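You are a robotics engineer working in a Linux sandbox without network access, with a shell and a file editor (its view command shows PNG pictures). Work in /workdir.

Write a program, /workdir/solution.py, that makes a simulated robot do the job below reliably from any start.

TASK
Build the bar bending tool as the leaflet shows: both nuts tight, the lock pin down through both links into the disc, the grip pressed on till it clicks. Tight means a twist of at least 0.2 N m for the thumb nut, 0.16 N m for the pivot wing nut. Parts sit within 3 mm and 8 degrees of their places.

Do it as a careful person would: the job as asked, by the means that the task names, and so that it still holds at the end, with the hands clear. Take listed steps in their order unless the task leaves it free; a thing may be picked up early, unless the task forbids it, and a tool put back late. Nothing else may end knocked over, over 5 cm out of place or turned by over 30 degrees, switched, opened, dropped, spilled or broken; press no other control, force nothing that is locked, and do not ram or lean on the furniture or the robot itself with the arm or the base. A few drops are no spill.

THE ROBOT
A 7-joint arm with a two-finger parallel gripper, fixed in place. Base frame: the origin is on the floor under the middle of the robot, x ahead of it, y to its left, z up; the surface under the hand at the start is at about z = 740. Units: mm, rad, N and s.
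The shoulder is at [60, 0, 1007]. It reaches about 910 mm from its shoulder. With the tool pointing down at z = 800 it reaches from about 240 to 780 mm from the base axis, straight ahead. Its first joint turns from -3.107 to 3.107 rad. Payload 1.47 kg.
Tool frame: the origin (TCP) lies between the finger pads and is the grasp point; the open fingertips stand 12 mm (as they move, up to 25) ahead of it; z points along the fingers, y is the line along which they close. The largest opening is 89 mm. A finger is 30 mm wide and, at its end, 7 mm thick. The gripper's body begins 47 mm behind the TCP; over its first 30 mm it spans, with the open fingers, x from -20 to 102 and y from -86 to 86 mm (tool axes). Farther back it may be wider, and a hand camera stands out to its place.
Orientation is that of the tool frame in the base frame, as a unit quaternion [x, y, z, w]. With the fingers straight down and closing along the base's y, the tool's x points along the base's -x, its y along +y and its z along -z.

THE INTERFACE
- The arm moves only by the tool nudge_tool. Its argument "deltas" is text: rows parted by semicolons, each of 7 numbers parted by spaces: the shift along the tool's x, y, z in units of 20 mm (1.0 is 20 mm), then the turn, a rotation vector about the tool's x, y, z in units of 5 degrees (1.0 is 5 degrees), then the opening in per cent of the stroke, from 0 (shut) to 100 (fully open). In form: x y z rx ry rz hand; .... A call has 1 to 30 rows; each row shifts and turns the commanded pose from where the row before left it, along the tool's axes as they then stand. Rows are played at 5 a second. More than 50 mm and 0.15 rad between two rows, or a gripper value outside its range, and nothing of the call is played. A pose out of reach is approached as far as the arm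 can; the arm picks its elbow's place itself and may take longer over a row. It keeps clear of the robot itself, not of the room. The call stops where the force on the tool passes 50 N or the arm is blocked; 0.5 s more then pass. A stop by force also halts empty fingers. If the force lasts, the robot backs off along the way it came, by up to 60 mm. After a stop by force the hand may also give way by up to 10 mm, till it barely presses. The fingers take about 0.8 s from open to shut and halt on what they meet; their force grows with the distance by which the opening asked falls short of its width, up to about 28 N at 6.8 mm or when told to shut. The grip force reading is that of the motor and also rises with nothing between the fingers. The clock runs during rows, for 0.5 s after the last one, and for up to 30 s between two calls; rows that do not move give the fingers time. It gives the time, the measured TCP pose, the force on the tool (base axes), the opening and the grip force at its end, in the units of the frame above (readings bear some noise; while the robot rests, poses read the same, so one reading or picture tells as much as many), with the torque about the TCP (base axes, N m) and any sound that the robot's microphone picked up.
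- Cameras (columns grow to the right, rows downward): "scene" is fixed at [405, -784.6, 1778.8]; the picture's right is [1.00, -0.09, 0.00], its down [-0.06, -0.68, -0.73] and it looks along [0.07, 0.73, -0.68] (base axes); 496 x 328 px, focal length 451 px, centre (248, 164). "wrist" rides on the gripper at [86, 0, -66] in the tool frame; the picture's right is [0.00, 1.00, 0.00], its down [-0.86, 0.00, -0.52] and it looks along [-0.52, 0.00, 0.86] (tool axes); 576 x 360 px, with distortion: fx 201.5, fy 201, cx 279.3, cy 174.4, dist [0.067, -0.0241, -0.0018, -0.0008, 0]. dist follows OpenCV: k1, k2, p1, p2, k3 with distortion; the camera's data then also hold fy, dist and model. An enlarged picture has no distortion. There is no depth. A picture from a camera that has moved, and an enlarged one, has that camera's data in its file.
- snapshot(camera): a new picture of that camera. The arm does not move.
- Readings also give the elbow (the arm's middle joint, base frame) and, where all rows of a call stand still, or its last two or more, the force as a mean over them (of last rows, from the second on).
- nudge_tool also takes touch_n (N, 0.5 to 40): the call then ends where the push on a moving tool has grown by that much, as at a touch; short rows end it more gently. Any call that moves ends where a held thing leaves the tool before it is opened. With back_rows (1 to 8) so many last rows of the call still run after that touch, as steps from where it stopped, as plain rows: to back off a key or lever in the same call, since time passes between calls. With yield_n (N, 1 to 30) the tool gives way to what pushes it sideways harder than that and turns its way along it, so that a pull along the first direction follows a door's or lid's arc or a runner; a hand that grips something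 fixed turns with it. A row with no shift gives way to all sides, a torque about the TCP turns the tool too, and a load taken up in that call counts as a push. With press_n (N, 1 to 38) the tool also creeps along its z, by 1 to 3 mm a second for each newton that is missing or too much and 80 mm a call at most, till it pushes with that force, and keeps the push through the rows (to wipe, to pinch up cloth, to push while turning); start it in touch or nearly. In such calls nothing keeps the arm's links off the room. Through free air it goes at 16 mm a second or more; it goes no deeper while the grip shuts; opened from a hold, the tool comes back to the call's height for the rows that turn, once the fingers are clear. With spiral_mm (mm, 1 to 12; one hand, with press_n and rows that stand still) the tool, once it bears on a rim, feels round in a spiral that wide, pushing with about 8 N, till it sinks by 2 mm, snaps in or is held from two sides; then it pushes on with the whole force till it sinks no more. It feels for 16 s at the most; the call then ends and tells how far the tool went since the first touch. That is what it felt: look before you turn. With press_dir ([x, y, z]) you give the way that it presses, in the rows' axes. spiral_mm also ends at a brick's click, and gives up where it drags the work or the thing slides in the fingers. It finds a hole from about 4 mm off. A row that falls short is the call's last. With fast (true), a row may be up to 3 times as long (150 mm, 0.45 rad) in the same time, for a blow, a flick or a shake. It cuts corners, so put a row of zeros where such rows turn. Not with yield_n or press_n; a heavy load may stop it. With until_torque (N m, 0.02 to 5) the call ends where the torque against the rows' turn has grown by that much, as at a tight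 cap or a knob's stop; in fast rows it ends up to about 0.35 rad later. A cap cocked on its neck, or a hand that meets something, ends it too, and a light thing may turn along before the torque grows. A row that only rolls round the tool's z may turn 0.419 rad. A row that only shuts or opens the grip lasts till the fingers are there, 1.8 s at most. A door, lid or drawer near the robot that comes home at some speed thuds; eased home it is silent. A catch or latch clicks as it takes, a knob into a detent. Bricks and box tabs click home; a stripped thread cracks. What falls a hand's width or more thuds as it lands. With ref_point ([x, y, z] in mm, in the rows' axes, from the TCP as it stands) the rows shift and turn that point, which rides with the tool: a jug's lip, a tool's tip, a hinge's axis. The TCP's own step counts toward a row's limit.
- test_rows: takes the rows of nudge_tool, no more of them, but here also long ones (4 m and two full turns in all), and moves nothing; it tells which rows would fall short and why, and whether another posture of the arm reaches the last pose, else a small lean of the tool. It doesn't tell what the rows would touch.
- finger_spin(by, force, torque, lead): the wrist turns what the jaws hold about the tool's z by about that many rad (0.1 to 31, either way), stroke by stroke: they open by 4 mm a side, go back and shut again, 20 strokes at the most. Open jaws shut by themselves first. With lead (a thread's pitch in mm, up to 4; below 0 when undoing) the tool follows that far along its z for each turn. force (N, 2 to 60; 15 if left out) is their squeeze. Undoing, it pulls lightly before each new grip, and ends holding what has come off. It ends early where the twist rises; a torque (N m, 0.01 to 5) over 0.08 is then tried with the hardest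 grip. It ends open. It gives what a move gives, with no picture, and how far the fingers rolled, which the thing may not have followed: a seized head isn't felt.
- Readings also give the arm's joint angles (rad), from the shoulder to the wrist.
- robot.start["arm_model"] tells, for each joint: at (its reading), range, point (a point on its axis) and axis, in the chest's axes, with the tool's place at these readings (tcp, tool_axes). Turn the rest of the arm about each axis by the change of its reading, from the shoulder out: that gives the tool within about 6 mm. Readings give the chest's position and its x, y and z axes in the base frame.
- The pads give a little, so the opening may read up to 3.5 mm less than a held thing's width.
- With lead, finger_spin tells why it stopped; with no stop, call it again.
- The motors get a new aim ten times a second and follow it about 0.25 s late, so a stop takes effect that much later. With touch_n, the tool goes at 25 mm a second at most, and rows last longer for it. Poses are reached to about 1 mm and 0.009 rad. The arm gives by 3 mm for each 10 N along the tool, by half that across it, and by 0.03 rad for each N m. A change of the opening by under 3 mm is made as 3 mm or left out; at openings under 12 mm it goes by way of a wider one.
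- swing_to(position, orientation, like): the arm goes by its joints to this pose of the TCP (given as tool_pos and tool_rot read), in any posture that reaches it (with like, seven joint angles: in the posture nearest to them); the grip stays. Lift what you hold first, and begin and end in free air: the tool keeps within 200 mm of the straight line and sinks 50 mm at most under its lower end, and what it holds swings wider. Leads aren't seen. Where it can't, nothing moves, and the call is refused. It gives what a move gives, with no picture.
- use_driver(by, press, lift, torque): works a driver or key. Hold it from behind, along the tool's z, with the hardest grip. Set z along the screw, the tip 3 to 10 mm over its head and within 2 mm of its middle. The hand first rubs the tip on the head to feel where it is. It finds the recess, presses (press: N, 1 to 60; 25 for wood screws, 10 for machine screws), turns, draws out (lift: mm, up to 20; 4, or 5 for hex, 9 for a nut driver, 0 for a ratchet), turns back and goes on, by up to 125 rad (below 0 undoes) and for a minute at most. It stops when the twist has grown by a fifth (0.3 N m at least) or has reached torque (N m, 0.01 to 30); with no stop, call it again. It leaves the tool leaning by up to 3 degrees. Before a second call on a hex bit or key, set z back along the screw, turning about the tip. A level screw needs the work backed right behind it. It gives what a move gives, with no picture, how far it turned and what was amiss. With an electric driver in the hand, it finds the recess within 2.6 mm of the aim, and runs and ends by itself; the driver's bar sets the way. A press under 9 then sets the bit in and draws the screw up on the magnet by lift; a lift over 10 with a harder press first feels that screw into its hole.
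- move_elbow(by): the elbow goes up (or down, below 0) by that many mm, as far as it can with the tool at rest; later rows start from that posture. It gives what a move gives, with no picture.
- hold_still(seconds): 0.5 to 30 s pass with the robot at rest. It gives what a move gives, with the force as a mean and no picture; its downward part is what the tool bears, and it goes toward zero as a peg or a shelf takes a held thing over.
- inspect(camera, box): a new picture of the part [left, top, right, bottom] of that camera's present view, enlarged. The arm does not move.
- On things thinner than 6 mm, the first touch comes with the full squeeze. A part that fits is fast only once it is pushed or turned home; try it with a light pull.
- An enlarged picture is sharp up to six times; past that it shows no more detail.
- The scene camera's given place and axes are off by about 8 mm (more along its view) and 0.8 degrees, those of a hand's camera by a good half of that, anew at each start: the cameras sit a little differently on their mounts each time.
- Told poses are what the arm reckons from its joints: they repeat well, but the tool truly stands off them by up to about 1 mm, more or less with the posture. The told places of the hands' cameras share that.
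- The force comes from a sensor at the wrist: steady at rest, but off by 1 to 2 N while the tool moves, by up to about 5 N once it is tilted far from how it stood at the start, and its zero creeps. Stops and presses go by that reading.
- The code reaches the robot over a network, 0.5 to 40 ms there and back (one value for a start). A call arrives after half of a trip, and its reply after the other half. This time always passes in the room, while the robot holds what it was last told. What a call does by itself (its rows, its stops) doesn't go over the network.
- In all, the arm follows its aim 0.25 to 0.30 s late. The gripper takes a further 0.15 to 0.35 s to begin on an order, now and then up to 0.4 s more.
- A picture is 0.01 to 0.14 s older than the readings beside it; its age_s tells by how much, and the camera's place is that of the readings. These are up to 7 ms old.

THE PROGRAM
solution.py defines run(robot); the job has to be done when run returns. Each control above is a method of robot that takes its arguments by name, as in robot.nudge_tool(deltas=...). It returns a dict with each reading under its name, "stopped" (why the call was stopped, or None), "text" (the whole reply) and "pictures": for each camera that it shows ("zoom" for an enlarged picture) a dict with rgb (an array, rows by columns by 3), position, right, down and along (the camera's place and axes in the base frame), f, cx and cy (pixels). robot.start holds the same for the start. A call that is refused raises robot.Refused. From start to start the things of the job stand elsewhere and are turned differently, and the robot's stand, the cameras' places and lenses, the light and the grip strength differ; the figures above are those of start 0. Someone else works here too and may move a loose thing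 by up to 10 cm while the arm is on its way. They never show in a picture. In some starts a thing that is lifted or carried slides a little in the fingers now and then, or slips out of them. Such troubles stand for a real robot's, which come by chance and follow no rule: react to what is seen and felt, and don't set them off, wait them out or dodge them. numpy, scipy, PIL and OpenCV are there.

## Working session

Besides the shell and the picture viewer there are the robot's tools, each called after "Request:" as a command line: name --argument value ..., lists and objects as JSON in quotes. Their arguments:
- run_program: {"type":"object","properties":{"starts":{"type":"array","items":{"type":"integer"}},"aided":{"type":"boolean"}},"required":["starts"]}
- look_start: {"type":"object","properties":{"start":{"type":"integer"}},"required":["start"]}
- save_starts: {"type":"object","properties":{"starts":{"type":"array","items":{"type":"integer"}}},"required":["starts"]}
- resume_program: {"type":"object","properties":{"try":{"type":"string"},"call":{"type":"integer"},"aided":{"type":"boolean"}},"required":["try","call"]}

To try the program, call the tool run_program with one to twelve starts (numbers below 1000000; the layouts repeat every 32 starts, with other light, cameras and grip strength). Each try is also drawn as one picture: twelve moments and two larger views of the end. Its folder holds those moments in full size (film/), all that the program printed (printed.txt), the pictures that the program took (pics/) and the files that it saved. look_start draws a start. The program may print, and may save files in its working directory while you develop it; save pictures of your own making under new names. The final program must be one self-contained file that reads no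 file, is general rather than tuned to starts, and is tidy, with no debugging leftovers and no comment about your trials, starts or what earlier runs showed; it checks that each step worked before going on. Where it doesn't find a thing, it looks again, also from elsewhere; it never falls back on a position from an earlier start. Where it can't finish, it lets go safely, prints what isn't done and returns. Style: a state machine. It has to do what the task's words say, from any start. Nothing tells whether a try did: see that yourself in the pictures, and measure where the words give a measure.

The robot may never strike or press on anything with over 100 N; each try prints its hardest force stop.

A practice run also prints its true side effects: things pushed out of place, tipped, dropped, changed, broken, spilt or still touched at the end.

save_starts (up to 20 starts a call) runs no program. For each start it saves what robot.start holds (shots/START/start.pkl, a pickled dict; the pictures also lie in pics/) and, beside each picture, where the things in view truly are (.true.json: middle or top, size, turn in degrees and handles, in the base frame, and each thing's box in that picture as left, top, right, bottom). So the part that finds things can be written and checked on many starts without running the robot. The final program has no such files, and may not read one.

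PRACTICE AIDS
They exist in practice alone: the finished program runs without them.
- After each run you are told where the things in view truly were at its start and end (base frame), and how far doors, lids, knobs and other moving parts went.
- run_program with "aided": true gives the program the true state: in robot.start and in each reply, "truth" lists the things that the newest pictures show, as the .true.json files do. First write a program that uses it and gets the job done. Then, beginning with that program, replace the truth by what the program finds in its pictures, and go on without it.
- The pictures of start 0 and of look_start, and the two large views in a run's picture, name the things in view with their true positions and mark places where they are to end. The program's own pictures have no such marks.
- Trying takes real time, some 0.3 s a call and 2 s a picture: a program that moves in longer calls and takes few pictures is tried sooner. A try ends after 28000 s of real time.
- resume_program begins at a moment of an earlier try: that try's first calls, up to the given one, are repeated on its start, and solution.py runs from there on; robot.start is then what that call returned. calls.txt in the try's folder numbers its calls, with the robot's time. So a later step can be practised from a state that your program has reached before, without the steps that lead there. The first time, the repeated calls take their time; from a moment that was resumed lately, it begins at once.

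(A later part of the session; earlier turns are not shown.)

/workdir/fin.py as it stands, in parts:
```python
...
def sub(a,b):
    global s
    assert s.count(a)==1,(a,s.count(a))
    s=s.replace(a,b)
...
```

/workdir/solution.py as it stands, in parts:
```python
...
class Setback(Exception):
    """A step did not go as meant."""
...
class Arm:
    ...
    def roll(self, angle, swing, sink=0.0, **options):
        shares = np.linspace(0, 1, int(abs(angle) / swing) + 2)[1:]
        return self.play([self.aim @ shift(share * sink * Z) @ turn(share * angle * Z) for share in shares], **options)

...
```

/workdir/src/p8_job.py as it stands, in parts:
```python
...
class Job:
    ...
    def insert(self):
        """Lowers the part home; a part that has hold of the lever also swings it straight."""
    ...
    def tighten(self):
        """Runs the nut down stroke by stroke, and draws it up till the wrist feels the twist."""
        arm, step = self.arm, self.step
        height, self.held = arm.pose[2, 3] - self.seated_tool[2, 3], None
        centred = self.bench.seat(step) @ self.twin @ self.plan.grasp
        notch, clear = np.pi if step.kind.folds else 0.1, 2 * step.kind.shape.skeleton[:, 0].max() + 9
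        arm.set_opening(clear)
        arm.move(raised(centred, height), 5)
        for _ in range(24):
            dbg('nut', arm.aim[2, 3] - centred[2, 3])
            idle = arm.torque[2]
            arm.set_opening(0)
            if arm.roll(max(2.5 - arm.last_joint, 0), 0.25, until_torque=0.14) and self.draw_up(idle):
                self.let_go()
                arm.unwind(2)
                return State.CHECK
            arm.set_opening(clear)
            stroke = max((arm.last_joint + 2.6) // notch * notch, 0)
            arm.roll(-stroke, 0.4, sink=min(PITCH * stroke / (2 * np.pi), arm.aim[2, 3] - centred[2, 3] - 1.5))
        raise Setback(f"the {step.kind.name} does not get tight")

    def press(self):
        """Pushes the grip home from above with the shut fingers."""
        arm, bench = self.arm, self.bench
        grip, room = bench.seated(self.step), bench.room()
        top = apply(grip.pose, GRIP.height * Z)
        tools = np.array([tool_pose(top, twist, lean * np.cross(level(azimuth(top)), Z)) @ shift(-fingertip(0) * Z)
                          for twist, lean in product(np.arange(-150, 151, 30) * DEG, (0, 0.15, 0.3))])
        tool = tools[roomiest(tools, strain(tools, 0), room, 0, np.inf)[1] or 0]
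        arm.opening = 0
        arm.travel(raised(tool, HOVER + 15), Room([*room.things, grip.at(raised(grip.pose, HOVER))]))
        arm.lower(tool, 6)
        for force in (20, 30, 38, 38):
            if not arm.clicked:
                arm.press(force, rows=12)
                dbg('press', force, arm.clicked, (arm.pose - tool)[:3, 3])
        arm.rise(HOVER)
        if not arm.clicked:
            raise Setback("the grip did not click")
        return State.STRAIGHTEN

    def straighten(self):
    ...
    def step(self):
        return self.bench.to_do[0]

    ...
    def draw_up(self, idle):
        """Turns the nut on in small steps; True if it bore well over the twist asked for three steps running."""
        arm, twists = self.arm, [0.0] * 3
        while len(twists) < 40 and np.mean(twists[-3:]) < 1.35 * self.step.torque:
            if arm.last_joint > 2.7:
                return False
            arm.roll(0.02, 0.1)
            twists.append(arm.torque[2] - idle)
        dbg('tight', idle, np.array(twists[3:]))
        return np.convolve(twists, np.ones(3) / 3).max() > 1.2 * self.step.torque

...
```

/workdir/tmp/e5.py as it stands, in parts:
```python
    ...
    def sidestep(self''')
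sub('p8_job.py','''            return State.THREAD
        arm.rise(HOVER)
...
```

Request:
run_program --starts '[97,101,104,110]'

```text
start 97: the program ran to its end; ended at 1027 s after 581 calls; force stops 0; side effects: none; picture: runs/038_start97/film.png
truly, at the start (base frame, mm): bender base middle [538.0, 220.0, 783.0], turned -42.0 degrees; anvil block middle [193.0, 431.0, 751.0], turned -70.0 degrees; plain stop pin middle [283.0, 544.0, 771.0], turned -45.0 degrees; plain stop pin middle [311.0, 516.0, 771.0], turned -45.0 degrees; stop roller middle [395.0, 324.0, 753.0], turned 157.0 degrees; stop roller middle [147.0, 309.0, 753.0], turned 142.0 degrees; lever link middle [837.0, 26.0, 744.0], turned 99.0 degrees; lever link middle [612.0, -93.0, 744.0], turned -60.0 degrees; large former middle [426.0, 97.0, 752.0], turned -78.0 degrees; shouldered pin middle [478.0, 393.0, 760.0], turned -42.0 degrees; shouldered pin middle [297.0, 368.0, 760.0], turned -89.0 degrees; shouldered pin middle [494.0, 605.0, 760.0], turned -10.0 degrees; pressure roller middle [435.0, 599.0, 752.0], turned -15.0 degrees; lever handle middle [732.0, -60.0, 771.0], turned -44.0 degrees; thrust washer middle [344.0, 406.0, 744.0], turned -43.0 degrees; lock pin middle [218.0, 573.0, 747.0], turned -69.0 degrees
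truly, at the end (base frame, mm): bender base middle [538.0, 220.0, 783.0], turned -42.0 degrees; anvil block middle [457.0, 226.0, 775.0], turned 138.0 degrees; plain stop pin middle [502.0, 197.0, 775.0], turned -72.0 degrees; plain stop pin middle [496.0, 313.0, 775.0], turned -72.0 degrees; stop roller middle [502.0, 197.0, 777.0], turned 85.0 degrees; stop roller middle [496.0, 313.0, 777.0], turned 100.0 degrees; lever link middle [545.0, 213.0, 800.0], turned -43.0 degrees; lever link middle [545.0, 213.0, 768.0], turned -42.0 degrees; large former middle [499.0, 255.0, 784.0], turned -61.0 degrees; shouldered pin middle [570.0, 190.0, 784.0], turned 7.0 degrees; shouldered pin middle [532.0, 225.0, 784.0], turned 170.0 degrees; shouldered pin middle [591.0, 171.0, 784.0], turned 128.0 degrees; pressure roller middle [532.0, 225.0, 784.0], turned -118.0 degrees; lever handle middle [611.0, 153.0, 803.0], turned -43.0 degrees; thrust washer middle [499.0, 255.0, 808.0], turned -146.0 degrees; lock pin middle [548.0, 210.0, 787.0], turned 164.0 degrees
ALIGN: the hand did not get to its place (stopped in row 6: the held thing left the tool; the commanded pose is now the measured one)
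The bending tool is built.

start 101: the program ran to its end; ended at 1052 s after 611 calls; force stops 0; side effects: none; picture: runs/038_start101/film.png
truly, at the start (base frame, mm): bender base middle [583.0, 289.0, 783.0], turned -44.0 degrees; anvil block middle [195.0, 518.0, 751.0], turned 42.0 degrees; stop roller middle [295.0, 471.0, 753.0], turned 143.0 degrees; stop roller middle [212.0, 433.0, 753.0], turned -153.0 degrees; lever link middle [607.0, 67.0, 744.0], turned -131.0 degrees; lever link middle [823.0, 226.0, 744.0], turned 52.0 degrees; large former middle [373.0, 450.0, 752.0], turned 46.0 degrees; pressure roller middle [402.0, 305.0, 752.0], turned -64.0 degrees; lever handle middle [806.0, 58.0, 771.0], turned -5.0 degrees; lock pin middle [454.0, 216.0, 747.0], turned -138.0 degrees; small former middle [347.0, 537.0, 752.0], turned -158.0 degrees; square former middle [319.0, 385.0, 752.0], turned -134.0 degrees; thumb nut middle [555.0, 136.0, 748.0], turned 33.0 degrees; pivot wing nut middle [734.0, -48.0, 751.0], turned 44.0 degrees; rubber grip middle [779.0, -99.0, 754.0], turned -134.0 degrees
truly, at the end (base frame, mm): bender base middle [583.0, 289.0, 783.0], turned -44.0 degrees; anvil block middle [502.0, 298.0, 775.0], turned -45.0 degrees; plain stop pin middle [546.0, 267.0, 775.0], turned -58.0 degrees; plain stop pin middle [545.0, 383.0, 775.0], turned -59.0 degrees; stop roller middle [545.0, 384.0, 777.0], turned 128.0 degrees; stop roller middle [546.0, 267.0, 777.0], turned 110.0 degrees; lever link middle [590.0, 282.0, 768.0], turned -44.0 degrees; lever link middle [590.0, 282.0, 800.0], turned -44.0 degrees; large former middle [546.0, 326.0, 784.0], turned 16.0 degrees; shouldered pin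 middle [615.0, 258.0, 784.0], turned -167.0 degrees; shouldered pin middle [635.0, 239.0, 784.0], turned 57.0 degrees; shouldered pin middle [578.0, 294.0, 784.0], turned -87.0 degrees; pressure roller middle [578.0, 294.0, 784.0], turned -153.0 degrees; lever handle middle [654.0, 219.0, 803.0], turned -45.0 degrees; thrust washer middle [546.0, 325.0, 808.0], turned 1.0 degrees; lock pin middle [593.0, 279.0, 787.0], turned 154.0 degrees
TAKE: the small former is not where it was
ALIGN: the hand did not get to its place (stopped in row 5: the held thing left the tool; the commanded pose is now the measured one)
The bending tool is built.

start 104: the program ran to its end; ended at 1009 s after 588 calls; force stops 0; side effects: none; picture: runs/038_start104/film.png
truly, at the start (base frame, mm): bender base middle [519.0, 154.0, 783.0], turned -128.0 degrees; anvil block middle [214.0, 438.0, 751.0], turned 111.0 degrees; plain stop pin middle [311.0, 516.0, 771.0], turned -45.0 degrees; stop roller middle [339.0, 273.0, 753.0], turned 146.0 degrees; stop roller middle [219.0, 555.0, 753.0], turned 38.0 degrees; lever link middle [693.0, -156.0, 744.0], turned -73.0 degrees; lever link middle [690.0, 57.0, 744.0], turned 47.0 degrees; large former middle [235.0, 340.0, 752.0], turned 52.0 degrees; shouldered pin middle [394.0, 316.0, 760.0], turned 104.0 degrees; pressure roller middle [329.0, 146.0, 752.0], turned -117.0 degrees; lever handle middle [859.0, 15.0, 771.0], turned 138.0 degrees; thrust washer middle [150.0, 332.0, 744.0], turned 143.0 degrees; lock pin middle [332.0, 360.0, 747.0], turned 66.0 degrees; small former middle [161.0, 489.0, 752.0], turned 41.0 degrees; square former middle [327.0, 638.0, 752.0], turned -145.0 degrees; thumb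 nut middle [294.0, 464.0, 748.0], turned 152.0 degrees
truly, at the end (base frame, mm): bender base middle [519.0, 154.0, 783.0], turned -128.0 degrees; anvil block middle [520.0, 235.0, 775.0], turned 52.0 degrees; plain stop pin middle [494.0, 188.0, 775.0], turned -72.0 degrees; plain stop pin middle [609.0, 202.0, 775.0], turned -83.0 degrees; stop roller middle [609.0, 202.0, 777.0], turned 124.0 degrees; stop roller middle [493.0, 189.0, 777.0], turned 29.0 degrees; lever link middle [514.0, 146.0, 768.0], turned -128.0 degrees; lever link middle [513.0, 147.0, 800.0], turned -129.0 degrees; large former middle [552.0, 195.0, 784.0], turned -32.0 degrees; shouldered pin middle [475.0, 98.0, 784.0], turned 17.0 degrees; shouldered pin middle [524.0, 159.0, 784.0], turned 110.0 degrees; shouldered pin middle [492.0, 120.0, 784.0], turned 110.0 degrees; pressure roller middle [524.0, 159.0, 784.0], turned -96.0 degrees; lever handle middle [458.0, 77.0, 803.0], turned -129.0 degrees; thrust washer middle [552.0, 195.0, 808.0], turned 120.0 degrees; lock pin middle [511.0, 143.0, 787.0], turned 77.0 degrees
The bending tool is built.

start 110: the program ran to its end; ended at 1124 s after 634 calls; force stops 0; side effects: none; picture: runs/038_start110/film.png
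truly, at the start (base frame, mm): bender base middle [482.0, 201.0, 783.0], turned -47.0 degrees; anvil block middle [152.0, 357.0, 751.0], turned 69.0 degrees; plain stop pin middle [283.0, 544.0, 771.0], turned -45.0 degrees; plain stop pin middle [311.0, 516.0, 771.0], turned -45.0 degrees; stop roller middle [219.0, 434.0, 753.0], turned -18.0 degrees; stop roller middle [461.0, 542.0, 753.0], turned -137.0 degrees; lever link middle [833.0, 157.0, 744.0], turned 7.0 degrees; lever link middle [722.0, 21.0, 744.0], turned 66.0 degrees; large former middle [501.0, 8.0, 752.0], turned -134.0 degrees; shouldered pin middle [274.0, 260.0, 760.0], turned 147.0 degrees; shouldered pin middle [335.0, 176.0, 760.0], turned 120.0 degrees; shouldered pin middle [211.0, 342.0, 760.0], turned 86.0 degrees; pressure roller middle [320.0, 304.0, 752.0], turned 157.0 degrees; lever handle middle [690.0, -164.0, 771.0], turned 102.0 degrees; thrust washer middle [399.0, 582.0, 744.0], turned 47.0 degrees; lock pin middle [135.0, 456.0, 747.0], turned 78.0 degrees
truly, at the end (base frame, mm): bender base middle [482.0, 201.0, 783.0], turned -47.0 degrees; anvil block middle [402.0, 214.0, 775.0], turned -47.0 degrees; plain stop pin middle [444.0, 182.0, 775.0], turned -78.0 degrees; plain stop pin middle [448.0, 298.0, 775.0], turned -61.0 degrees; stop roller middle [448.0, 298.0, 777.0], turned -50.0 degrees; stop roller middle [444.0, 182.0, 777.0], turned 56.0 degrees; lever link middle [488.0, 194.0, 800.0], turned -47.0 degrees; lever link middle [489.0, 195.0, 768.0], turned -47.0 degrees; large former middle [447.0, 240.0, 784.0], turned -120.0 degrees; shouldered pin middle [512.0, 169.0, 784.0], turned 116.0 degrees; shouldered pin middle [477.0, 207.0, 784.0],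 turned 43.0 degrees; shouldered pin middle [531.0, 149.0, 784.0], turned -20.0 degrees; pressure roller middle [477.0, 207.0, 784.0], turned 94.0 degrees; lever handle middle [549.0, 129.0, 803.0], turned -47.0 degrees; thrust washer middle [447.0, 240.0, 808.0], turned -61.0 degrees; lock pin middle [491.0, 191.0, 787.0], turned -5.0 degrees
TAKE: the small former slipped out of the fingers
TAKE: the lever link slipped out of the fingers
ALIGN: the hand did not get to its place (stopped in row 6: the held thing left the tool; the commanded pose is now the measured one)
The bending tool is built.
```

View /workdir/runs/038_start110/film.png

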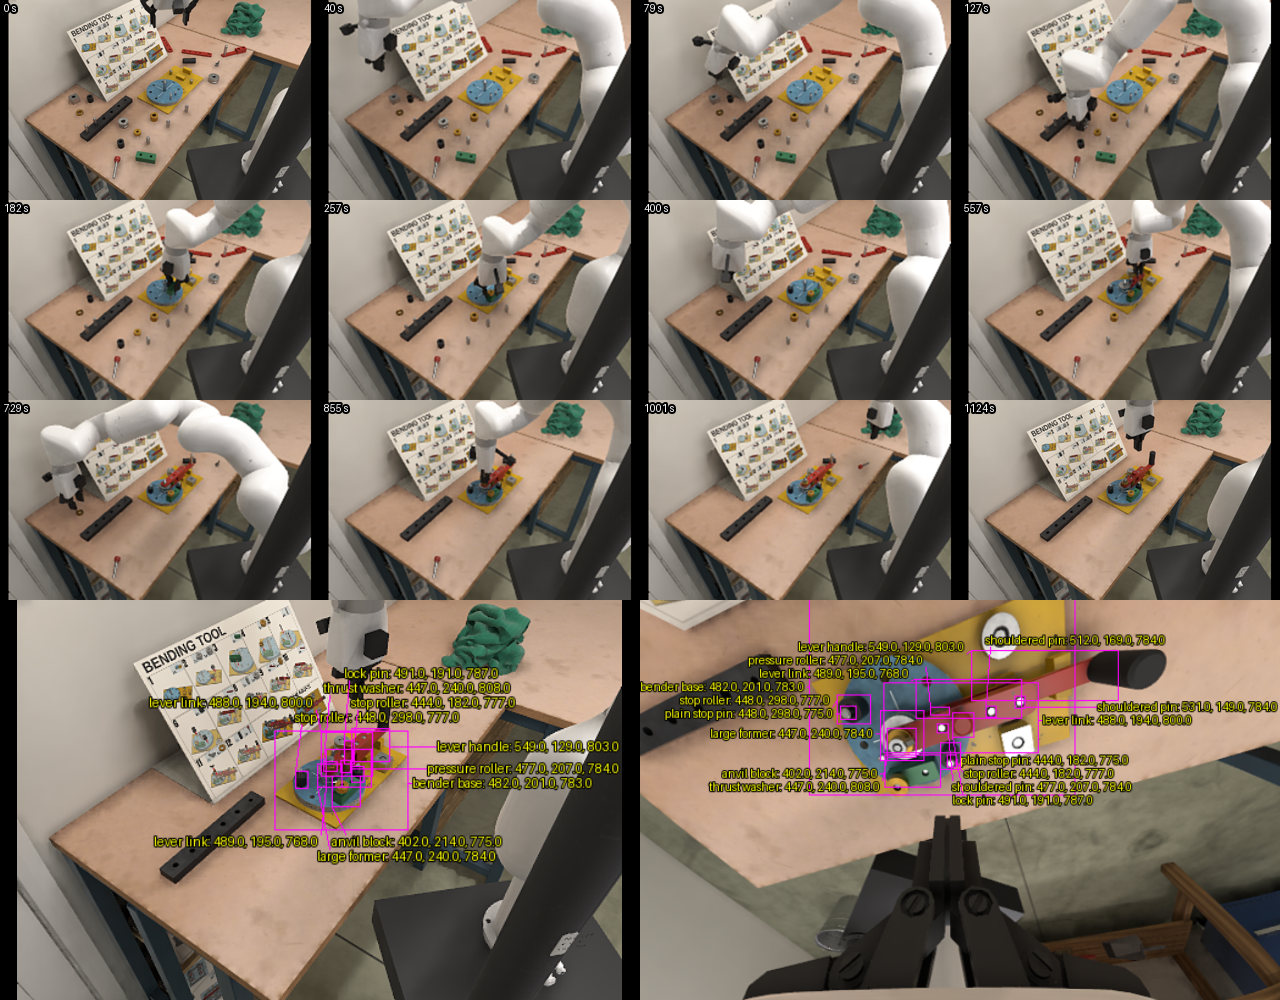

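```bash
cd /workdir && ls runs/038_start110 runs/038_start110/film; grep -n "until_torque" runs/038_start110/calls.txt | cut -c1-260 | head -4; sed -n 130,134p runs/038_start110/calls.txt | cut -c1-260
```

```text
runs/038_start110:
calls.txt
film
film.png
pics
printed.txt
solution.py

runs/038_start110/film:
00_0s.png
01_40s.png
02_79s.png
03_127s.png
04_182s.png
05_257s.png
06_400s.png
07_557s.png
08_729s.png
09_855s.png
10_1001s.png
11_1124s.png
130 195.0 s nudge_tool
131 195.1 s inspect
132 197.0 s nudge_tool
133 197.0 s inspect
134 200.6 s nudge_tool
```

```bash
cd /workdir && python3 - <<'E'
import sys; sys.path.insert(0,'dev')
from ed import sub
sub('p8_job.py','''            if arm.roll(max(2.5 - arm.last_joint, 0), 0.25, until_torque=0.14) and self.draw_up(idle):
''','''            twist = self.draw_up(idle) if arm.roll(max(2.5 - arm.last_joint, 0), 0.25, until_torque=0.14) else 0.0
            if twist > 1.2 * step.torque:
                print(f"The {step.kind.name} is tightened to {twist:.2f} N m.")
''')
sub('p8_job.py','True if it bore well over the twist asked for three steps running.','gives the greatest twist that it bore three steps running.')
sub('p8_job.py','''            if arm.last_joint > 2.7:
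                return False
''','''            if arm.last_joint > 2.7:
                return 0.0
''')
sub('p8_job.py','return np.convolve(twists, np.ones(3) / 3).max() > 1.2 * self.step.torque','return np.convolve(twists, np.ones(3) / 3).max()')
sub('p8_job.py','''            raise Setback("the grip did not click")
''','''            raise Setback("the grip did not click")
        print("The grip has clicked home.")
''')
E
python3 fin.py | grep -v ^once && python3 dev/lint.py && python3 -B -c "import solution"; diff tmp/final_v1.py solution.py; cp solution.py tmp/final_v2.py
```

```text
2133 lines; over 140: [] over 130: 0
1934c1934,1936
<             if arm.roll(max(2.5 - arm.last_joint, 0), 0.25, until_torque=0.14) and self.draw_up(idle):
---
>             twist = self.draw_up(idle) if arm.roll(max(2.5 - arm.last_joint, 0), 0.25, until_torque=0.14) else 0.0
>             if twist > 1.2 * step.torque:
>                 print(f"The {step.kind.name} is tightened to {twist:.2f} N m.")
1959a1962
>         print("The grip has clicked home.")
2100c2103
<         """Turns the nut on in small steps; True if it bore well over the twist asked for three steps running."""
---
>         """Turns the nut on in small steps; gives the greatest twist that it bore three steps running."""
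2104c2107
<                 return False
---
>                 return 0.0
2107c2110
<         return np.convolve(twists, np.ones(3) / 3).max() > 1.2 * self.step.torque
---
>         return np.convolve(twists, np.ones(3) / 3).max()
```

Request:
run_program --starts '[21,22,23,24,25,26,27,28,29,30,31]'

```text
start 21: the program ran to its end; ended at 1078 s after 622 calls; force stops 0; side effects: none; picture: runs/039_start21/film.png
truly, at the start (base frame, mm): bender base middle [552.0, 201.0, 783.0], turned -49.0 degrees; anvil block middle [518.0, 56.0, 751.0], turned 151.0 degrees; plain stop pin middle [318.0, 509.0, 771.0], turned -45.0 degrees; plain stop pin middle [346.0, 481.0, 771.0], turned -45.0 degrees; stop roller middle [313.0, 309.0, 753.0], turned -15.0 degrees; stop roller middle [416.0, 663.0, 753.0], turned -40.0 degrees; lever link middle [919.0, 31.0, 744.0], turned -87.0 degrees; lever link middle [658.0, -124.0, 744.0], turned -131.0 degrees; large former middle [463.0, 528.0, 752.0], turned 127.0 degrees; shouldered pin middle [392.0, 292.0, 760.0], turned -88.0 degrees; shouldered pin middle [250.0, 229.0, 760.0], turned 121.0 degrees; shouldered pin middle [471.0, 114.0, 760.0], turned -55.0 degrees; pressure roller middle [308.0, 384.0, 752.0], turned -19.0 degrees; lever handle middle [643.0, -59.0, 771.0], turned 35.0 degrees; thrust washer middle [403.0, 587.0, 744.0], turned -48.0 degrees; lock pin middle [212.0, 305.0, 747.0], turned 26.0 degrees
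truly, at the end (base frame, mm): bender base middle [552.0, 201.0, 783.0], turned -49.0 degrees; anvil block middle [471.0, 217.0, 775.0], turned 131.0 degrees; plain stop pin middle [513.0, 183.0, 775.0], turned -59.0 degrees; plain stop pin middle [520.0, 299.0, 775.0], turned -79.0 degrees; stop roller middle [520.0, 299.0, 777.0], turned -34.0 degrees; stop roller middle [512.0, 183.0, 777.0], turned -2.0 degrees; lever link middle [557.0, 194.0, 800.0], turned -49.0 degrees; lever link middle [558.0, 195.0, 768.0], turned -49.0 degrees; large former middle [517.0, 241.0, 784.0], turned 18.0 degrees; shouldered pin middle [580.0, 168.0, 784.0], turned -124.0 degrees; shouldered pin middle [598.0, 147.0, 784.0], turned 30.0 degrees; shouldered pin middle [546.0, 207.0, 784.0], turned -121.0 degrees; pressure roller middle [546.0, 207.0, 784.0], turned -127.0 degrees; lever handle middle [617.0, 127.0, 803.0], turned -49.0 degrees; thrust washer middle [517.0, 241.0, 808.0], turned -156.0 degrees; lock pin middle [560.0, 191.0, 787.0], turned 171.0 degrees
The thumb nut is tightened to 0.32 N m.
TAKE: the large former is not where it was
The wing nut is tightened to 0.22 N m.
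The grip has clicked home.
The bending tool is built.

start 22: the program ran to its end; ended at 1236 s after 678 calls; force stops 0; side effects: none; picture: runs/039_start22/film.png
truly, at the start (base frame, mm): bender base middle [510.0, 291.0, 783.0], turned -47.0 degrees; anvil block middle [463.0, 118.0, 751.0], turned 43.0 degrees; plain stop pin middle [283.0, 615.0, 771.0], turned -45.0 degrees; plain stop pin middle [311.0, 587.0, 771.0], turned -45.0 degrees; stop roller middle [176.0, 395.0, 753.0], turned -139.0 degrees; stop roller middle [508.0, 648.0, 753.0], turned -163.0 degrees; lever link middle [831.0, 135.0, 744.0], turned -63.0 degrees; lever link middle [607.0, 128.0, 744.0], turned 39.0 degrees; large former middle [95.0, 471.0, 752.0], turned -22.0 degrees; shouldered pin middle [241.0, 331.0, 760.0], turned -73.0 degrees; shouldered pin middle [216.0, 467.0, 760.0], turned 26.0 degrees; shouldered pin middle [364.0, 422.0, 760.0], turned 88.0 degrees; pressure roller middle [292.0, 509.0, 752.0], turned -28.0 degrees; lever handle middle [370.0, 227.0, 771.0], turned 107.0 degrees; thrust washer middle [193.0, 532.0, 744.0], turned 81.0 degrees; lock pin middle [430.0, 700.0, 747.0], turned -159.0 degrees
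truly, at the end (base frame, mm): bender base middle [510.0, 291.0, 783.0], turned -47.0 degrees; anvil block middle [430.0, 304.0, 775.0], turned -47.0 degrees; plain stop pin middle [472.0, 271.0, 775.0], turned -79.0 degrees; plain stop pin middle [476.0, 387.0, 775.0], turned -60.0 degrees; stop roller middle [476.0, 388.0, 777.0], turned -170.0 degrees; stop roller middle [473.0, 271.0, 777.0], turned -30.0 degrees; lever link middle [517.0, 283.0, 800.0], turned -47.0 degrees; lever link middle [517.0, 284.0, 768.0], turned -47.0 degrees; large former middle [474.0, 330.0, 784.0], turned -64.0 degrees; shouldered pin middle [505.0, 296.0, 784.0], turned -171.0 degrees; shouldered pin middle [540.0, 258.0, 784.0], turned -22.0 degrees; shouldered pin middle [560.0, 238.0, 784.0], turned -17.0 degrees; pressure roller middle [505.0, 296.0, 784.0], turned -100.0 degrees; lever handle middle [578.0, 218.0, 803.0], turned -47.0 degrees; thrust washer middle [475.0, 329.0, 808.0], turned -42.0 degrees; lock pin middle [520.0, 281.0, 787.0], turned -163.0 degrees
The thumb nut is tightened to 0.28 N m.
TAKE: the plain stop pin slipped out of the fingers
CHOOSE: a second look does not show the plain stop pin
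The wing nut is tightened to 0.22 N m.
The grip has clicked home.
The bending tool is built.

start 23: the program ran to its end; ended at 1121 s after 608 calls; force stops 0; side effects: none; picture: runs/039_start23/film.png
truly, at the start (base frame, mm): bender base middle [513.0, 152.0, 783.0], turned 150.0 degrees; anvil block middle [279.0, 238.0, 751.0], turned 20.0 degrees; plain stop pin middle [279.0, 528.0, 771.0], turned -42.0 degrees; plain stop pin middle [309.0, 501.0, 771.0], turned -42.0 degrees; stop roller middle [311.0, 364.0, 753.0], turned 15.0 degrees; stop roller middle [358.0, 92.0, 753.0], turned -171.0 degrees; lever link middle [905.0, 76.0, 744.0], turned 57.0 degrees; lever link middle [732.0, -8.0, 744.0], turned -30.0 degrees; large former middle [247.0, 408.0, 752.0], turned 39.0 degrees; shouldered pin middle [446.0, 490.0, 760.0], turned 135.0 degrees; shouldered pin middle [169.0, 394.0, 760.0], turned 114.0 degrees; shouldered pin middle [101.0, 358.0, 760.0], turned -71.0 degrees; pressure roller middle [143.0, 308.0, 752.0], turned 101.0 degrees; lever handle middle [652.0, -65.0, 771.0], turned -38.0 degrees; thrust washer middle [127.0, 434.0, 744.0], turned -56.0 degrees; lock pin middle [470.0, 402.0, 747.0], turned 44.0 degrees
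truly, at the end (base frame, mm): bender base middle [513.0, 152.0, 783.0], turned 150.0 degrees; anvil block middle [595.0, 163.0, 775.0], turned -30.0 degrees; plain stop pin middle [573.0, 69.0, 775.0], turned -91.0 degrees; plain stop pin middle [544.0, 182.0, 775.0], turned -42.0 degrees; stop roller middle [544.0, 182.0, 777.0], turned -58.0 degrees; stop roller middle [573.0, 69.0, 777.0], turned -175.0 degrees; lever link middle [505.0, 157.0, 800.0], turned 150.0 degrees; lever link middle [505.0, 157.0, 768.0], turned 150.0 degrees; large former middle [559.0, 126.0, 784.0], turned -6.0 degrees; shouldered pin middle [452.0, 188.0, 784.0], turned -22.0 degrees; shouldered pin middle [519.0, 148.0, 784.0], turned 7.0 degrees; shouldered pin middle [476.0, 173.0, 784.0], turned -133.0 degrees; pressure roller middle [520.0, 148.0, 784.0], turned -6.0 degrees; lever handle middle [429.0, 202.0, 803.0], turned 149.0 degrees; thrust washer middle [559.0, 126.0, 808.0], turned -163.0 degrees; lock pin middle [501.0, 159.0, 787.0], turned 139.0 degrees
The thumb nut is tightened to 0.27 N m.
CHOOSE: a second look does not show the plain stop pin
The wing nut is tightened to 0.22 N m.
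The grip has clicked home.
The bending tool is built.

start 24: the program ran to its end; ended at 1115 s after 656 calls; force stops 1, the hardest at 68 N; side effects: none; picture: runs/039_start24/film.png
truly, at the start (base frame, mm): bender base middle [536.0, 224.0, 783.0], turned -46.0 degrees; anvil block middle [251.0, 318.0, 751.0], turned 172.0 degrees; plain stop pin middle [297.0, 541.0, 771.0], turned -45.0 degrees; plain stop pin middle [325.0, 513.0, 771.0], turned -45.0 degrees; stop roller middle [405.0, 676.0, 753.0], turned 161.0 degrees; stop roller middle [360.0, 101.0, 753.0], turned -21.0 degrees; lever link middle [671.0, 89.0, 744.0], turned -144.0 degrees; lever link middle [833.0, 67.0, 744.0], turned -51.0 degrees; large former middle [375.0, 348.0, 752.0], turned 179.0 degrees; shouldered pin middle [390.0, 520.0, 760.0], turned 146.0 degrees; shouldered pin middle [169.0, 292.0, 760.0], turned 45.0 degrees; shouldered pin middle [190.0, 351.0, 760.0], turned -148.0 degrees; pressure roller middle [334.0, 211.0, 752.0], turned -154.0 degrees; lever handle middle [472.0, 68.0, 771.0], turned -71.0 degrees; thrust washer middle [466.0, 613.0, 744.0], turned 109.0 degrees; lock pin middle [125.0, 452.0, 747.0], turned 170.0 degrees
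truly, at the end (base frame, mm): bender base middle [536.0, 224.0, 783.0], turned -46.0 degrees; anvil block middle [454.0, 235.0, 775.0], turned 134.0 degrees; plain stop pin middle [498.0, 203.0, 775.0], turned -58.0 degrees; plain stop pin middle [499.0, 320.0, 775.0], turned -72.0 degrees; stop roller middle [498.0, 203.0, 777.0], turned 88.0 degrees; stop roller middle [499.0, 320.0, 777.0], turned -6.0 degrees; lever link middle [543.0, 218.0, 768.0], turned -45.0 degrees; lever link middle [542.0, 218.0, 800.0], turned -45.0 degrees; large former middle [499.0, 262.0, 784.0], turned 163.0 degrees; shouldered pin middle [531.0, 230.0, 784.0], turned 40.0 degrees; shouldered pin middle [567.0, 194.0, 784.0], turned -22.0 degrees; shouldered pin middle [586.0, 174.0, 784.0], turned 102.0 degrees; pressure roller middle [531.0, 230.0, 784.0], turned 131.0 degrees; lever handle middle [605.0, 155.0, 803.0], turned -45.0 degrees; thrust washer middle [499.0, 262.0, 808.0], turned -12.0 degrees; lock pin middle [545.0, 215.0, 787.0], turned 154.0 degrees
SET_UP: the leaflet was not found
SET_UP: the leaflet was not found
SET_UP: the hand did not get to its place (stopped in row 21: the force on the tool passed its limit at 68 N (the readings are from after the stop); the commanded pose is now the measured one)
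The thumb nut is tightened to 0.28 N m.
ALIGN: the hand did not get to its place (stopped in row 4: the held thing left the tool; the commanded pose is now the measured one)
TAKE: the shouldered pin slipped out of the fingers
TAKE: the fingers met something beside the thrust washer
The wing nut is tightened to 0.24 N m.
The grip has clicked home.
The bending tool is built.

start 25: the program ran to its end; ended at 1071 s after 623 calls; force stops 0; side effects: none; picture: runs/039_start25/film.png
truly, at the start (base frame, mm): bender base middle [566.0, -115.0, 783.0], turned -89.0 degrees; anvil block middle [474.0, 101.0, 751.0], turned -96.0 degrees; plain stop pin middle [635.0, 285.0, 771.0], turned -90.0 degrees; plain stop pin middle [635.0, 245.0, 771.0], turned -90.0 degrees; stop roller middle [455.0, 250.0, 753.0], turned -178.0 degrees; stop roller middle [790.0, 282.0, 753.0], turned 29.0 degrees; lever link middle [727.0, -452.0, 744.0], turned 28.0 degrees; lever link middle [547.0, -467.0, 744.0], turned 11.0 degrees; large former middle [378.0, -10.0, 752.0], turned -2.0 degrees; shouldered pin middle [552.0, 59.0, 760.0], turned -60.0 degrees; shouldered pin middle [393.0, 201.0, 760.0], turned 132.0 degrees; shouldered pin middle [451.0, 201.0, 760.0], turned 96.0 degrees; pressure roller middle [757.0, 135.0, 752.0], turned -165.0 degrees; lever handle middle [413.0, -311.0, 771.0], turned 114.0 degrees; thrust washer middle [569.0, 117.0, 744.0], turned -141.0 degrees; lock pin middle [556.0, 206.0, 747.0], turned 141.0 degrees
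truly, at the end (base frame, mm): bender base middle [566.0, -115.0, 783.0], turned -89.0 degrees; anvil block middle [514.0, -52.0, 775.0], turned 91.0 degrees; plain stop pin middle [525.0, -105.0, 775.0], turned -121.0 degrees; plain stop pin middle [605.0, -21.0, 775.0], turned -103.0 degrees; stop roller middle [605.0, -21.0, 777.0], turned 154.0 degrees; stop roller middle [525.0, -105.0, 777.0], turned 39.0 degrees; lever link middle [566.0, -125.0, 800.0], turned -89.0 degrees; lever link middle [566.0, -125.0, 768.0], turned -89.0 degrees; large former middle [564.0, -63.0, 784.0], turned -17.0 degrees; shouldered pin middle [567.0, -187.0, 784.0], turned -147.0 degrees; shouldered pin middle [566.0, -107.0, 784.0], turned 13.0 degrees; shouldered pin middle [566.0, -159.0, 784.0], turned 52.0 degrees; pressure roller middle [566.0, -107.0, 784.0], turned -13.0 degrees; lever handle middle [568.0, -215.0, 803.0], turned -88.0 degrees; thrust washer middle [565.0, -63.0, 808.0], turned 114.0 degrees; lock pin middle [566.0, -129.0, 787.0], turned 109.0 degrees
TAKE: the anvil block is not where it was
The thumb nut is tightened to 0.28 N m.
The wing nut is tightened to 0.22 N m.
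The grip has clicked home.
The bending tool is built.

start 26: the program ran to its end; ended at 1155 s after 676 calls; force stops 0; side effects: none; picture: runs/039_start26/film.png
truly, at the start (base frame, mm): bender base middle [508.0, 184.0, 783.0], turned -130.0 degrees; anvil block middle [520.0, 527.0, 751.0], turned 33.0 degrees; plain stop pin middle [329.0, 570.0, 771.0], turned -44.0 degrees; plain stop pin middle [358.0, 542.0, 771.0], turned -44.0 degrees; stop roller middle [303.0, 260.0, 753.0], turned -66.0 degrees; stop roller middle [306.0, 514.0, 753.0], turned 128.0 degrees; lever link middle [762.0, 90.0, 744.0], turned -171.0 degrees; lever link middle [901.0, -2.0, 744.0], turned 146.0 degrees; large former middle [581.0, 58.0, 752.0], turned -165.0 degrees; shouldered pin middle [523.0, 395.0, 760.0], turned 21.0 degrees; shouldered pin middle [258.0, 499.0, 760.0], turned -179.0 degrees; shouldered pin middle [428.0, 397.0, 760.0], turned -138.0 degrees; pressure roller middle [225.0, 328.0, 752.0], turned -59.0 degrees; lever handle middle [703.0, -60.0, 771.0], turned 132.0 degrees; thrust washer middle [259.0, 438.0, 744.0], turned -77.0 degrees; lock pin middle [394.0, 269.0, 747.0], turned 0.0 degrees
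truly, at the end (base frame, mm): bender base middle [508.0, 184.0, 783.0], turned -130.0 degrees; anvil block middle [512.0, 266.0, 775.0], turned 50.0 degrees; plain stop pin middle [484.0, 219.0, 775.0], turned -53.0 degrees; plain stop pin middle [600.0, 229.0, 775.0], turned -83.0 degrees; stop roller middle [600.0, 229.0, 777.0], turned -92.0 degrees; stop roller middle [484.0, 219.0, 777.0], turned 126.0 degrees; lever link middle [503.0, 177.0, 768.0], turned -130.0 degrees; lever link middle [502.0, 177.0, 800.0], turned -130.0 degrees; large former middle [542.0, 224.0, 784.0], turned 140.0 degrees; shouldered pin middle [480.0, 151.0, 784.0], turned -49.0 degrees; shouldered pin middle [462.0, 129.0, 784.0], turned 155.0 degrees; shouldered pin middle [514.0, 190.0, 784.0], turned -140.0 degrees; pressure roller middle [514.0, 190.0, 784.0], turned -68.0 degrees; lever handle middle [445.0, 109.0, 803.0], turned -130.0 degrees; thrust washer middle [542.0, 224.0, 808.0], turned -87.0 degrees; lock pin middle [500.0, 174.0, 787.0], turned 166.0 degrees
The thumb nut is tightened to 0.29 N m.
TAKE: the shouldered pin slipped out of the fingers
The wing nut is tightened to 0.24 N m.
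The grip has clicked home.
The bending tool is built.

start 27: the program ran to its end; ended at 1211 s after 681 calls; force stops 0; side effects: none; picture: runs/039_start27/film.png
truly, at the start (base frame, mm): bender base middle [537.0, 229.0, 783.0], turned -45.0 degrees; anvil block middle [419.0, 165.0, 751.0], turned -61.0 degrees; plain stop pin middle [283.0, 544.0, 771.0], turned -45.0 degrees; plain stop pin middle [311.0, 516.0, 771.0], turned -45.0 degrees; stop roller middle [173.0, 419.0, 753.0], turned -22.0 degrees; stop roller middle [201.0, 514.0, 753.0], turned -155.0 degrees; lever link middle [628.0, 45.0, 744.0], turned -157.0 degrees; lever link middle [728.0, -87.0, 744.0], turned -105.0 degrees; large former middle [296.0, 306.0, 752.0], turned 47.0 degrees; shouldered pin middle [222.0, 363.0, 760.0], turned 60.0 degrees; shouldered pin middle [130.0, 361.0, 760.0], turned -45.0 degrees; shouldered pin middle [187.0, 320.0, 760.0], turned -18.0 degrees; pressure roller middle [332.0, 237.0, 752.0], turned -35.0 degrees; lever handle middle [615.0, -137.0, 771.0], turned -51.0 degrees; thrust washer middle [241.0, 242.0, 744.0], turned 25.0 degrees; lock pin middle [378.0, 408.0, 757.0], turned -113.0 degrees
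truly, at the end (base frame, mm): bender base middle [537.0, 229.0, 783.0], turned -45.0 degrees; anvil block middle [456.0, 238.0, 775.0], turned -45.0 degrees; plain stop pin middle [500.0, 208.0, 775.0], turned -75.0 degrees; plain stop pin middle [500.0, 324.0, 775.0], turned -74.0 degrees; stop roller middle [499.0, 324.0, 777.0], turned -68.0 degrees; stop roller middle [500.0, 208.0, 777.0], turned 101.0 degrees; lever link middle [543.0, 222.0, 800.0], turned -45.0 degrees; lever link middle [543.0, 222.0, 768.0], turned -45.0 degrees; large former middle [500.0, 266.0, 784.0], turned 32.0 degrees; shouldered pin middle [587.0, 178.0, 784.0], turned 146.0 degrees; shouldered pin middle [531.0, 234.0, 784.0], turned -166.0 degrees; shouldered pin middle [567.0, 198.0, 784.0], turned -78.0 degrees; pressure roller middle [532.0, 234.0, 784.0], turned -95.0 degrees; lever handle middle [607.0, 159.0, 803.0], turned -45.0 degrees; thrust washer middle [499.0, 266.0, 808.0], turned -81.0 degrees; lock pin middle [546.0, 219.0, 787.0], turned -115.0 degrees
ALIGN: the hand did not get to its place (stopped in row 8: the held thing left the tool; the commanded pose is now the measured one)
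The thumb nut is tightened to 0.28 N m.
TAKE: the stop roller is not where it was
ALIGN: the hand did not get to its place (stopped in row 4: the held thing left the tool; the commanded pose is now the measured one)
The wing nut is tightened to 0.22 N m.
The grip has clicked home.
The bending tool is built.

start 28: the program ran to its end; ended at 573 s after 344 calls; force stops 0; side effects: none; picture: runs/039_start28/film.png
truly, at the start (base frame, mm): bender base middle [629.0, 129.0, 783.0], turned -43.0 degrees; anvil block middle [313.0, 261.0, 751.0], turned 116.0 degrees; plain stop pin middle [329.0, 499.0, 771.0], turned -45.0 degrees; plain stop pin middle [357.0, 471.0, 771.0], turned -45.0 degrees; stop roller middle [494.0, 454.0, 753.0], turned 150.0 degrees; stop roller middle [422.0, 126.0, 753.0], turned -6.0 degrees; lever link middle [911.0, 64.0, 744.0], turned 25.0 degrees; lever link middle [838.0, -124.0, 744.0], turned -71.0 degrees; large former middle [402.0, 264.0, 752.0], turned -46.0 degrees; shouldered pin middle [145.0, 343.0, 760.0], turned 114.0 degrees; shouldered pin middle [261.0, 473.0, 760.0], turned 68.0 degrees; shouldered pin middle [310.0, 399.0, 760.0], turned 124.0 degrees; pressure roller middle [518.0, 52.0, 752.0], turned -97.0 degrees; lever handle middle [531.0, -66.0, 771.0], turned 151.0 degrees; thrust washer middle [208.0, 354.0, 744.0], turned 41.0 degrees; lock pin middle [229.0, 303.0, 747.0], turned 143.0 degrees
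truly, at the end (base frame, mm): bender base middle [629.0, 129.0, 783.0], turned -43.0 degrees; anvil block middle [548.0, 136.0, 775.0], turned -43.0 degrees; stop roller middle [593.0, 107.0, 777.0], turned 2.0 degrees; lever link middle [635.0, 157.0, 777.0], turned -63.0 degrees; lever link middle [838.0, -124.0, 744.0], turned -71.0 degrees; large former middle [397.0, 262.0, 752.0], turned -45.0 degrees; shouldered pin middle [145.0, 343.0, 760.0], turned 114.0 degrees; shouldered pin middle [261.0, 473.0, 760.0], turned 68.0 degrees; shouldered pin middle [310.0, 399.0, 760.0], turned 124.0 degrees; pressure roller middle [518.0, 52.0, 752.0], turned -97.0 degrees; lever handle middle [531.0, -66.0, 771.0], turned 151.0 degrees; thrust washer middle [208.0, 354.0, 744.0], turned 41.0 degrees; lock pin middle [229.0, 303.0, 747.0], turned 143.0 degrees; small former middle [716.0, 121.0, 760.0], turned -75.0 degrees; square former middle [643.0, 42.0, 760.0], turned -133.0 degrees; thumb nut middle [535.0, 148.0, 794.0], turned 155.0 degrees
The thumb nut is tightened to 0.28 N m.
ALIGN: the hand did not get to its place (stopped in row 10: the held thing left the tool; the commanded pose is now the measured one)
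ALIGN: the hand did not get to its place (stopped in row 4: the held thing left the tool; the commanded pose is now the measured one)
ALIGN: the lever link has slid too far in the fingers
RECOVER: there is no place to put the lever link down
ALIGN: the lever link has slid too far in the fingers
RECOVER: there is no place to put the lever link down
ALIGN: the hand did not get to its place (stopped in row 14: the arm was blocked; the commanded pose is now the measured one)
RECOVER: there is no place to put the lever link down
ALIGN: the hand did not get to its place (stopped in row 11: the arm was blocked; the commanded pose is now the measured one)
RECOVER: there is no place to put the lever link down
ALIGN: the hand did not get to its place (stopped in row 10: the arm was blocked; the commanded pose is now the measured one)
RECOVER: there is no place to put the lever link down
ALIGN: the hand did not get to its place (stopped in row 11: the arm was blocked; the commanded pose is now the measured one)
Not done: lever link, large former, shouldered pin, shouldered pin, shouldered pin, pressure roller, lever handle, lever link, thrust washer, wing nut, lock pin, grip.

start 29: the program ran to its end; ended at 1135 s after 652 calls; force stops 0; side effects: none; picture: runs/039_start29/film.png
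truly, at the start (base frame, mm): bender base middle [595.0, -103.0, 783.0], turned -89.0 degrees; anvil block middle [414.0, 117.0, 751.0], turned 174.0 degrees; plain stop pin middle [642.0, 277.0, 771.0], turned -91.0 degrees; plain stop pin middle [641.0, 237.0, 771.0], turned -91.0 degrees; stop roller middle [462.0, 309.0, 753.0], turned 64.0 degrees; stop roller middle [443.0, 182.0, 753.0], turned 134.0 degrees; lever link middle [668.0, -470.0, 744.0], turned 129.0 degrees; lever link middle [562.0, -481.0, 744.0], turned -86.0 degrees; large former middle [541.0, 277.0, 752.0], turned -16.0 degrees; shouldered pin middle [494.0, 81.0, 760.0], turned 28.0 degrees; shouldered pin middle [438.0, -65.0, 760.0], turned -179.0 degrees; shouldered pin middle [800.0, 345.0, 760.0], turned -114.0 degrees; pressure roller middle [507.0, 156.0, 752.0], turned -166.0 degrees; lever handle middle [502.0, -334.0, 771.0], turned -12.0 degrees; lock pin middle [457.0, 16.0, 747.0], turned -99.0 degrees; small former middle [440.0, -147.0, 752.0], turned -21.0 degrees
truly, at the end (base frame, mm): bender base middle [595.0, -103.0, 783.0], turned -89.0 degrees; anvil block middle [544.0, -40.0, 775.0], turned 91.0 degrees; plain stop pin middle [554.0, -92.0, 775.0], turned -119.0 degrees; plain stop pin middle [634.0, -9.0, 775.0], turned -103.0 degrees; stop roller middle [554.0, -92.0, 777.0], turned -52.0 degrees; stop roller middle [634.0, -9.0, 777.0], turned 115.0 degrees; lever link middle [596.0, -113.0, 800.0], turned -89.0 degrees; lever link middle [596.0, -113.0, 768.0], turned -89.0 degrees; large former middle [595.0, -50.0, 784.0], turned -45.0 degrees; shouldered pin middle [595.0, -95.0, 784.0], turned -77.0 degrees; shouldered pin middle [596.0, -147.0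, 784.0], turned -178.0 degrees; shouldered pin middle [597.0, -175.0, 784.0], turned 126.0 degrees; pressure roller middle [595.0, -95.0, 784.0], turned 121.0 degrees; lever handle middle [597.0, -202.0, 803.0], turned -89.0 degrees; thrust washer middle [595.0, -51.0, 808.0], turned 39.0 degrees; lock pin middle [595.0, -116.0, 787.0], turned -157.0 degrees
TAKE: the square former is not where it was
The thumb nut is tightened to 0.30 N m.
TAKE: the stop roller slipped out of the fingers
The wing nut is tightened to 0.22 N m.
PUT_ASIDE: the hand did not get to its place (stopped in row 5: the held thing left the tool; the commanded pose is now the measured one)
ALIGN: the hand did not get to its place (stopped in row 20: the held thing left the tool; the commanded pose is now the measured one)
The grip has clicked home.
The bending tool is built.

start 30: the program ran to its end; ended at 1086 s after 605 calls; force stops 0; side effects: none; picture: runs/039_start30/film.png
truly, at the start (base frame, mm): bender base middle [511.0, 235.0, 783.0], turned -47.0 degrees; anvil block middle [255.0, 327.0, 751.0], turned -28.0 degrees; plain stop pin middle [283.0, 544.0, 771.0], turned -45.0 degrees; plain stop pin middle [311.0, 516.0, 771.0], turned -45.0 degrees; stop roller middle [133.0, 462.0, 753.0], turned 21.0 degrees; stop roller middle [192.0, 281.0, 753.0], turned 131.0 degrees; lever link middle [789.0, 18.0, 744.0], turned -69.0 degrees; lever link middle [899.0, 128.0, 744.0], turned 152.0 degrees; large former middle [324.0, 359.0, 752.0], turned 66.0 degrees; shouldered pin middle [83.0, 397.0, 760.0], turned 167.0 degrees; shouldered pin middle [437.0, 543.0, 760.0], turned -121.0 degrees; shouldered pin middle [348.0, 559.0, 760.0], turned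 -24.0 degrees; pressure roller middle [367.0, 213.0, 752.0], turned -134.0 degrees; lever handle middle [669.0, -57.0, 771.0], turned -119.0 degrees; thrust washer middle [336.0, 160.0, 744.0], turned 98.0 degrees; lock pin middle [435.0, 618.0, 747.0], turned -25.0 degrees
truly, at the end (base frame, mm): bender base middle [511.0, 235.0, 783.0], turned -47.0 degrees; anvil block middle [430.0, 248.0, 775.0], turned -47.0 degrees; plain stop pin middle [477.0, 331.0, 775.0], turned -62.0 degrees; plain stop pin middle [473.0, 215.0, 775.0], turned -61.0 degrees; stop roller middle [473.0, 215.0, 777.0], turned -91.0 degrees; stop roller middle [477.0, 332.0, 777.0], turned 110.0 degrees; lever link middle [517.0, 228.0, 768.0], turned -47.0 degrees; lever link middle [517.0, 228.0, 800.0], turned -47.0 degrees; large former middle [475.0, 274.0, 784.0], turned 34.0 degrees; shouldered pin middle [540.0, 202.0, 784.0], turned 101.0 degrees; shouldered pin middle [560.0, 182.0, 784.0], turned 124.0 degrees; shouldered pin middle [506.0, 240.0, 784.0], turned -130.0 degrees; pressure roller middle [506.0, 240.0, 784.0], turned 148.0 degrees; lever handle middle [578.0, 162.0, 803.0], turned -48.0 degrees; thrust washer middle [475.0, 273.0, 808.0], turned 21.0 degrees; lock pin middle [520.0, 225.0, 787.0], turned 173.0 degrees
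The thumb nut is tightened to 0.27 N m.
CHOOSE: a second look does not show the plain stop pin
TAKE: the stop roller is not where it was
The wing nut is tightened to 0.23 N m.
The grip has clicked home.
The bending tool is built.

start 31: the program ran to its end; ended at 1049 s after 602 calls; force stops 0; side effects: none; picture: runs/039_start31/film.png
truly, at the start (base frame, mm): bender base middle [468.0, 292.0, 783.0], turned -40.0 degrees; anvil block middle [327.0, 223.0, 751.0], turned -34.0 degrees; plain stop pin middle [215.0, 620.0, 771.0], turned -46.0 degrees; plain stop pin middle [243.0, 592.0, 771.0], turned -46.0 degrees; stop roller middle [148.0, 308.0, 753.0], turned -9.0 degrees; stop roller middle [79.0, 496.0, 753.0], turned -159.0 degrees; lever link middle [744.0, 87.0, 744.0], turned 133.0 degrees; lever link middle [481.0, 77.0, 744.0], turned 153.0 degrees; large former middle [386.0, 663.0, 752.0], turned -69.0 degrees; shouldered pin middle [244.0, 389.0, 760.0], turned -114.0 degrees; shouldered pin middle [48.0, 424.0, 760.0], turned 89.0 degrees; shouldered pin middle [256.0, 469.0, 760.0], turned 22.0 degrees; pressure roller middle [116.0, 358.0, 752.0], turned 78.0 degrees; lever handle middle [596.0, 60.0, 771.0], turned 137.0 degrees; thrust washer middle [300.0, 425.0, 744.0], turned 72.0 degrees; lock pin middle [234.0, 310.0, 747.0], turned 80.0 degrees
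truly, at the end (base frame, mm): bender base middle [468.0, 292.0, 783.0], turned -40.0 degrees; anvil block middle [387.0, 295.0, 775.0], turned -40.0 degrees; plain stop pin middle [433.0, 269.0, 775.0], turned -70.0 degrees; plain stop pin middle [424.0, 384.0, 775.0], turned -55.0 degrees; stop roller middle [424.0, 384.0, 777.0], turned -34.0 degrees; stop roller middle [433.0, 269.0, 777.0], turned 87.0 degrees; lever link middle [476.0, 286.0, 800.0], turned -40.0 degrees; lever link middle [476.0, 286.0, 768.0], turned -40.0 degrees; large former middle [429.0, 326.0, 784.0], turned -154.0 degrees; shouldered pin middle [502.0, 264.0, 784.0], turned -141.0 degrees; shouldered pin middle [463.0, 297.0, 784.0], turned -41.0 degrees; shouldered pin middle [524.0, 246.0, 784.0], turned -73.0 degrees; pressure roller middle [463.0, 297.0, 784.0], turned -7.0 degrees; lever handle middle [544.0, 228.0, 803.0], turned -41.0 degrees; thrust washer middle [428.0, 326.0, 808.0], turned -26.0 degrees; lock pin middle [479.0, 283.0, 787.0], turned -148.0 degrees
The thumb nut is tightened to 0.27 N m.
TAKE: the fingers did not close on the lever link
The wing nut is tightened to 0.24 N m.
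The grip has clicked home.
The bending tool is built.
```

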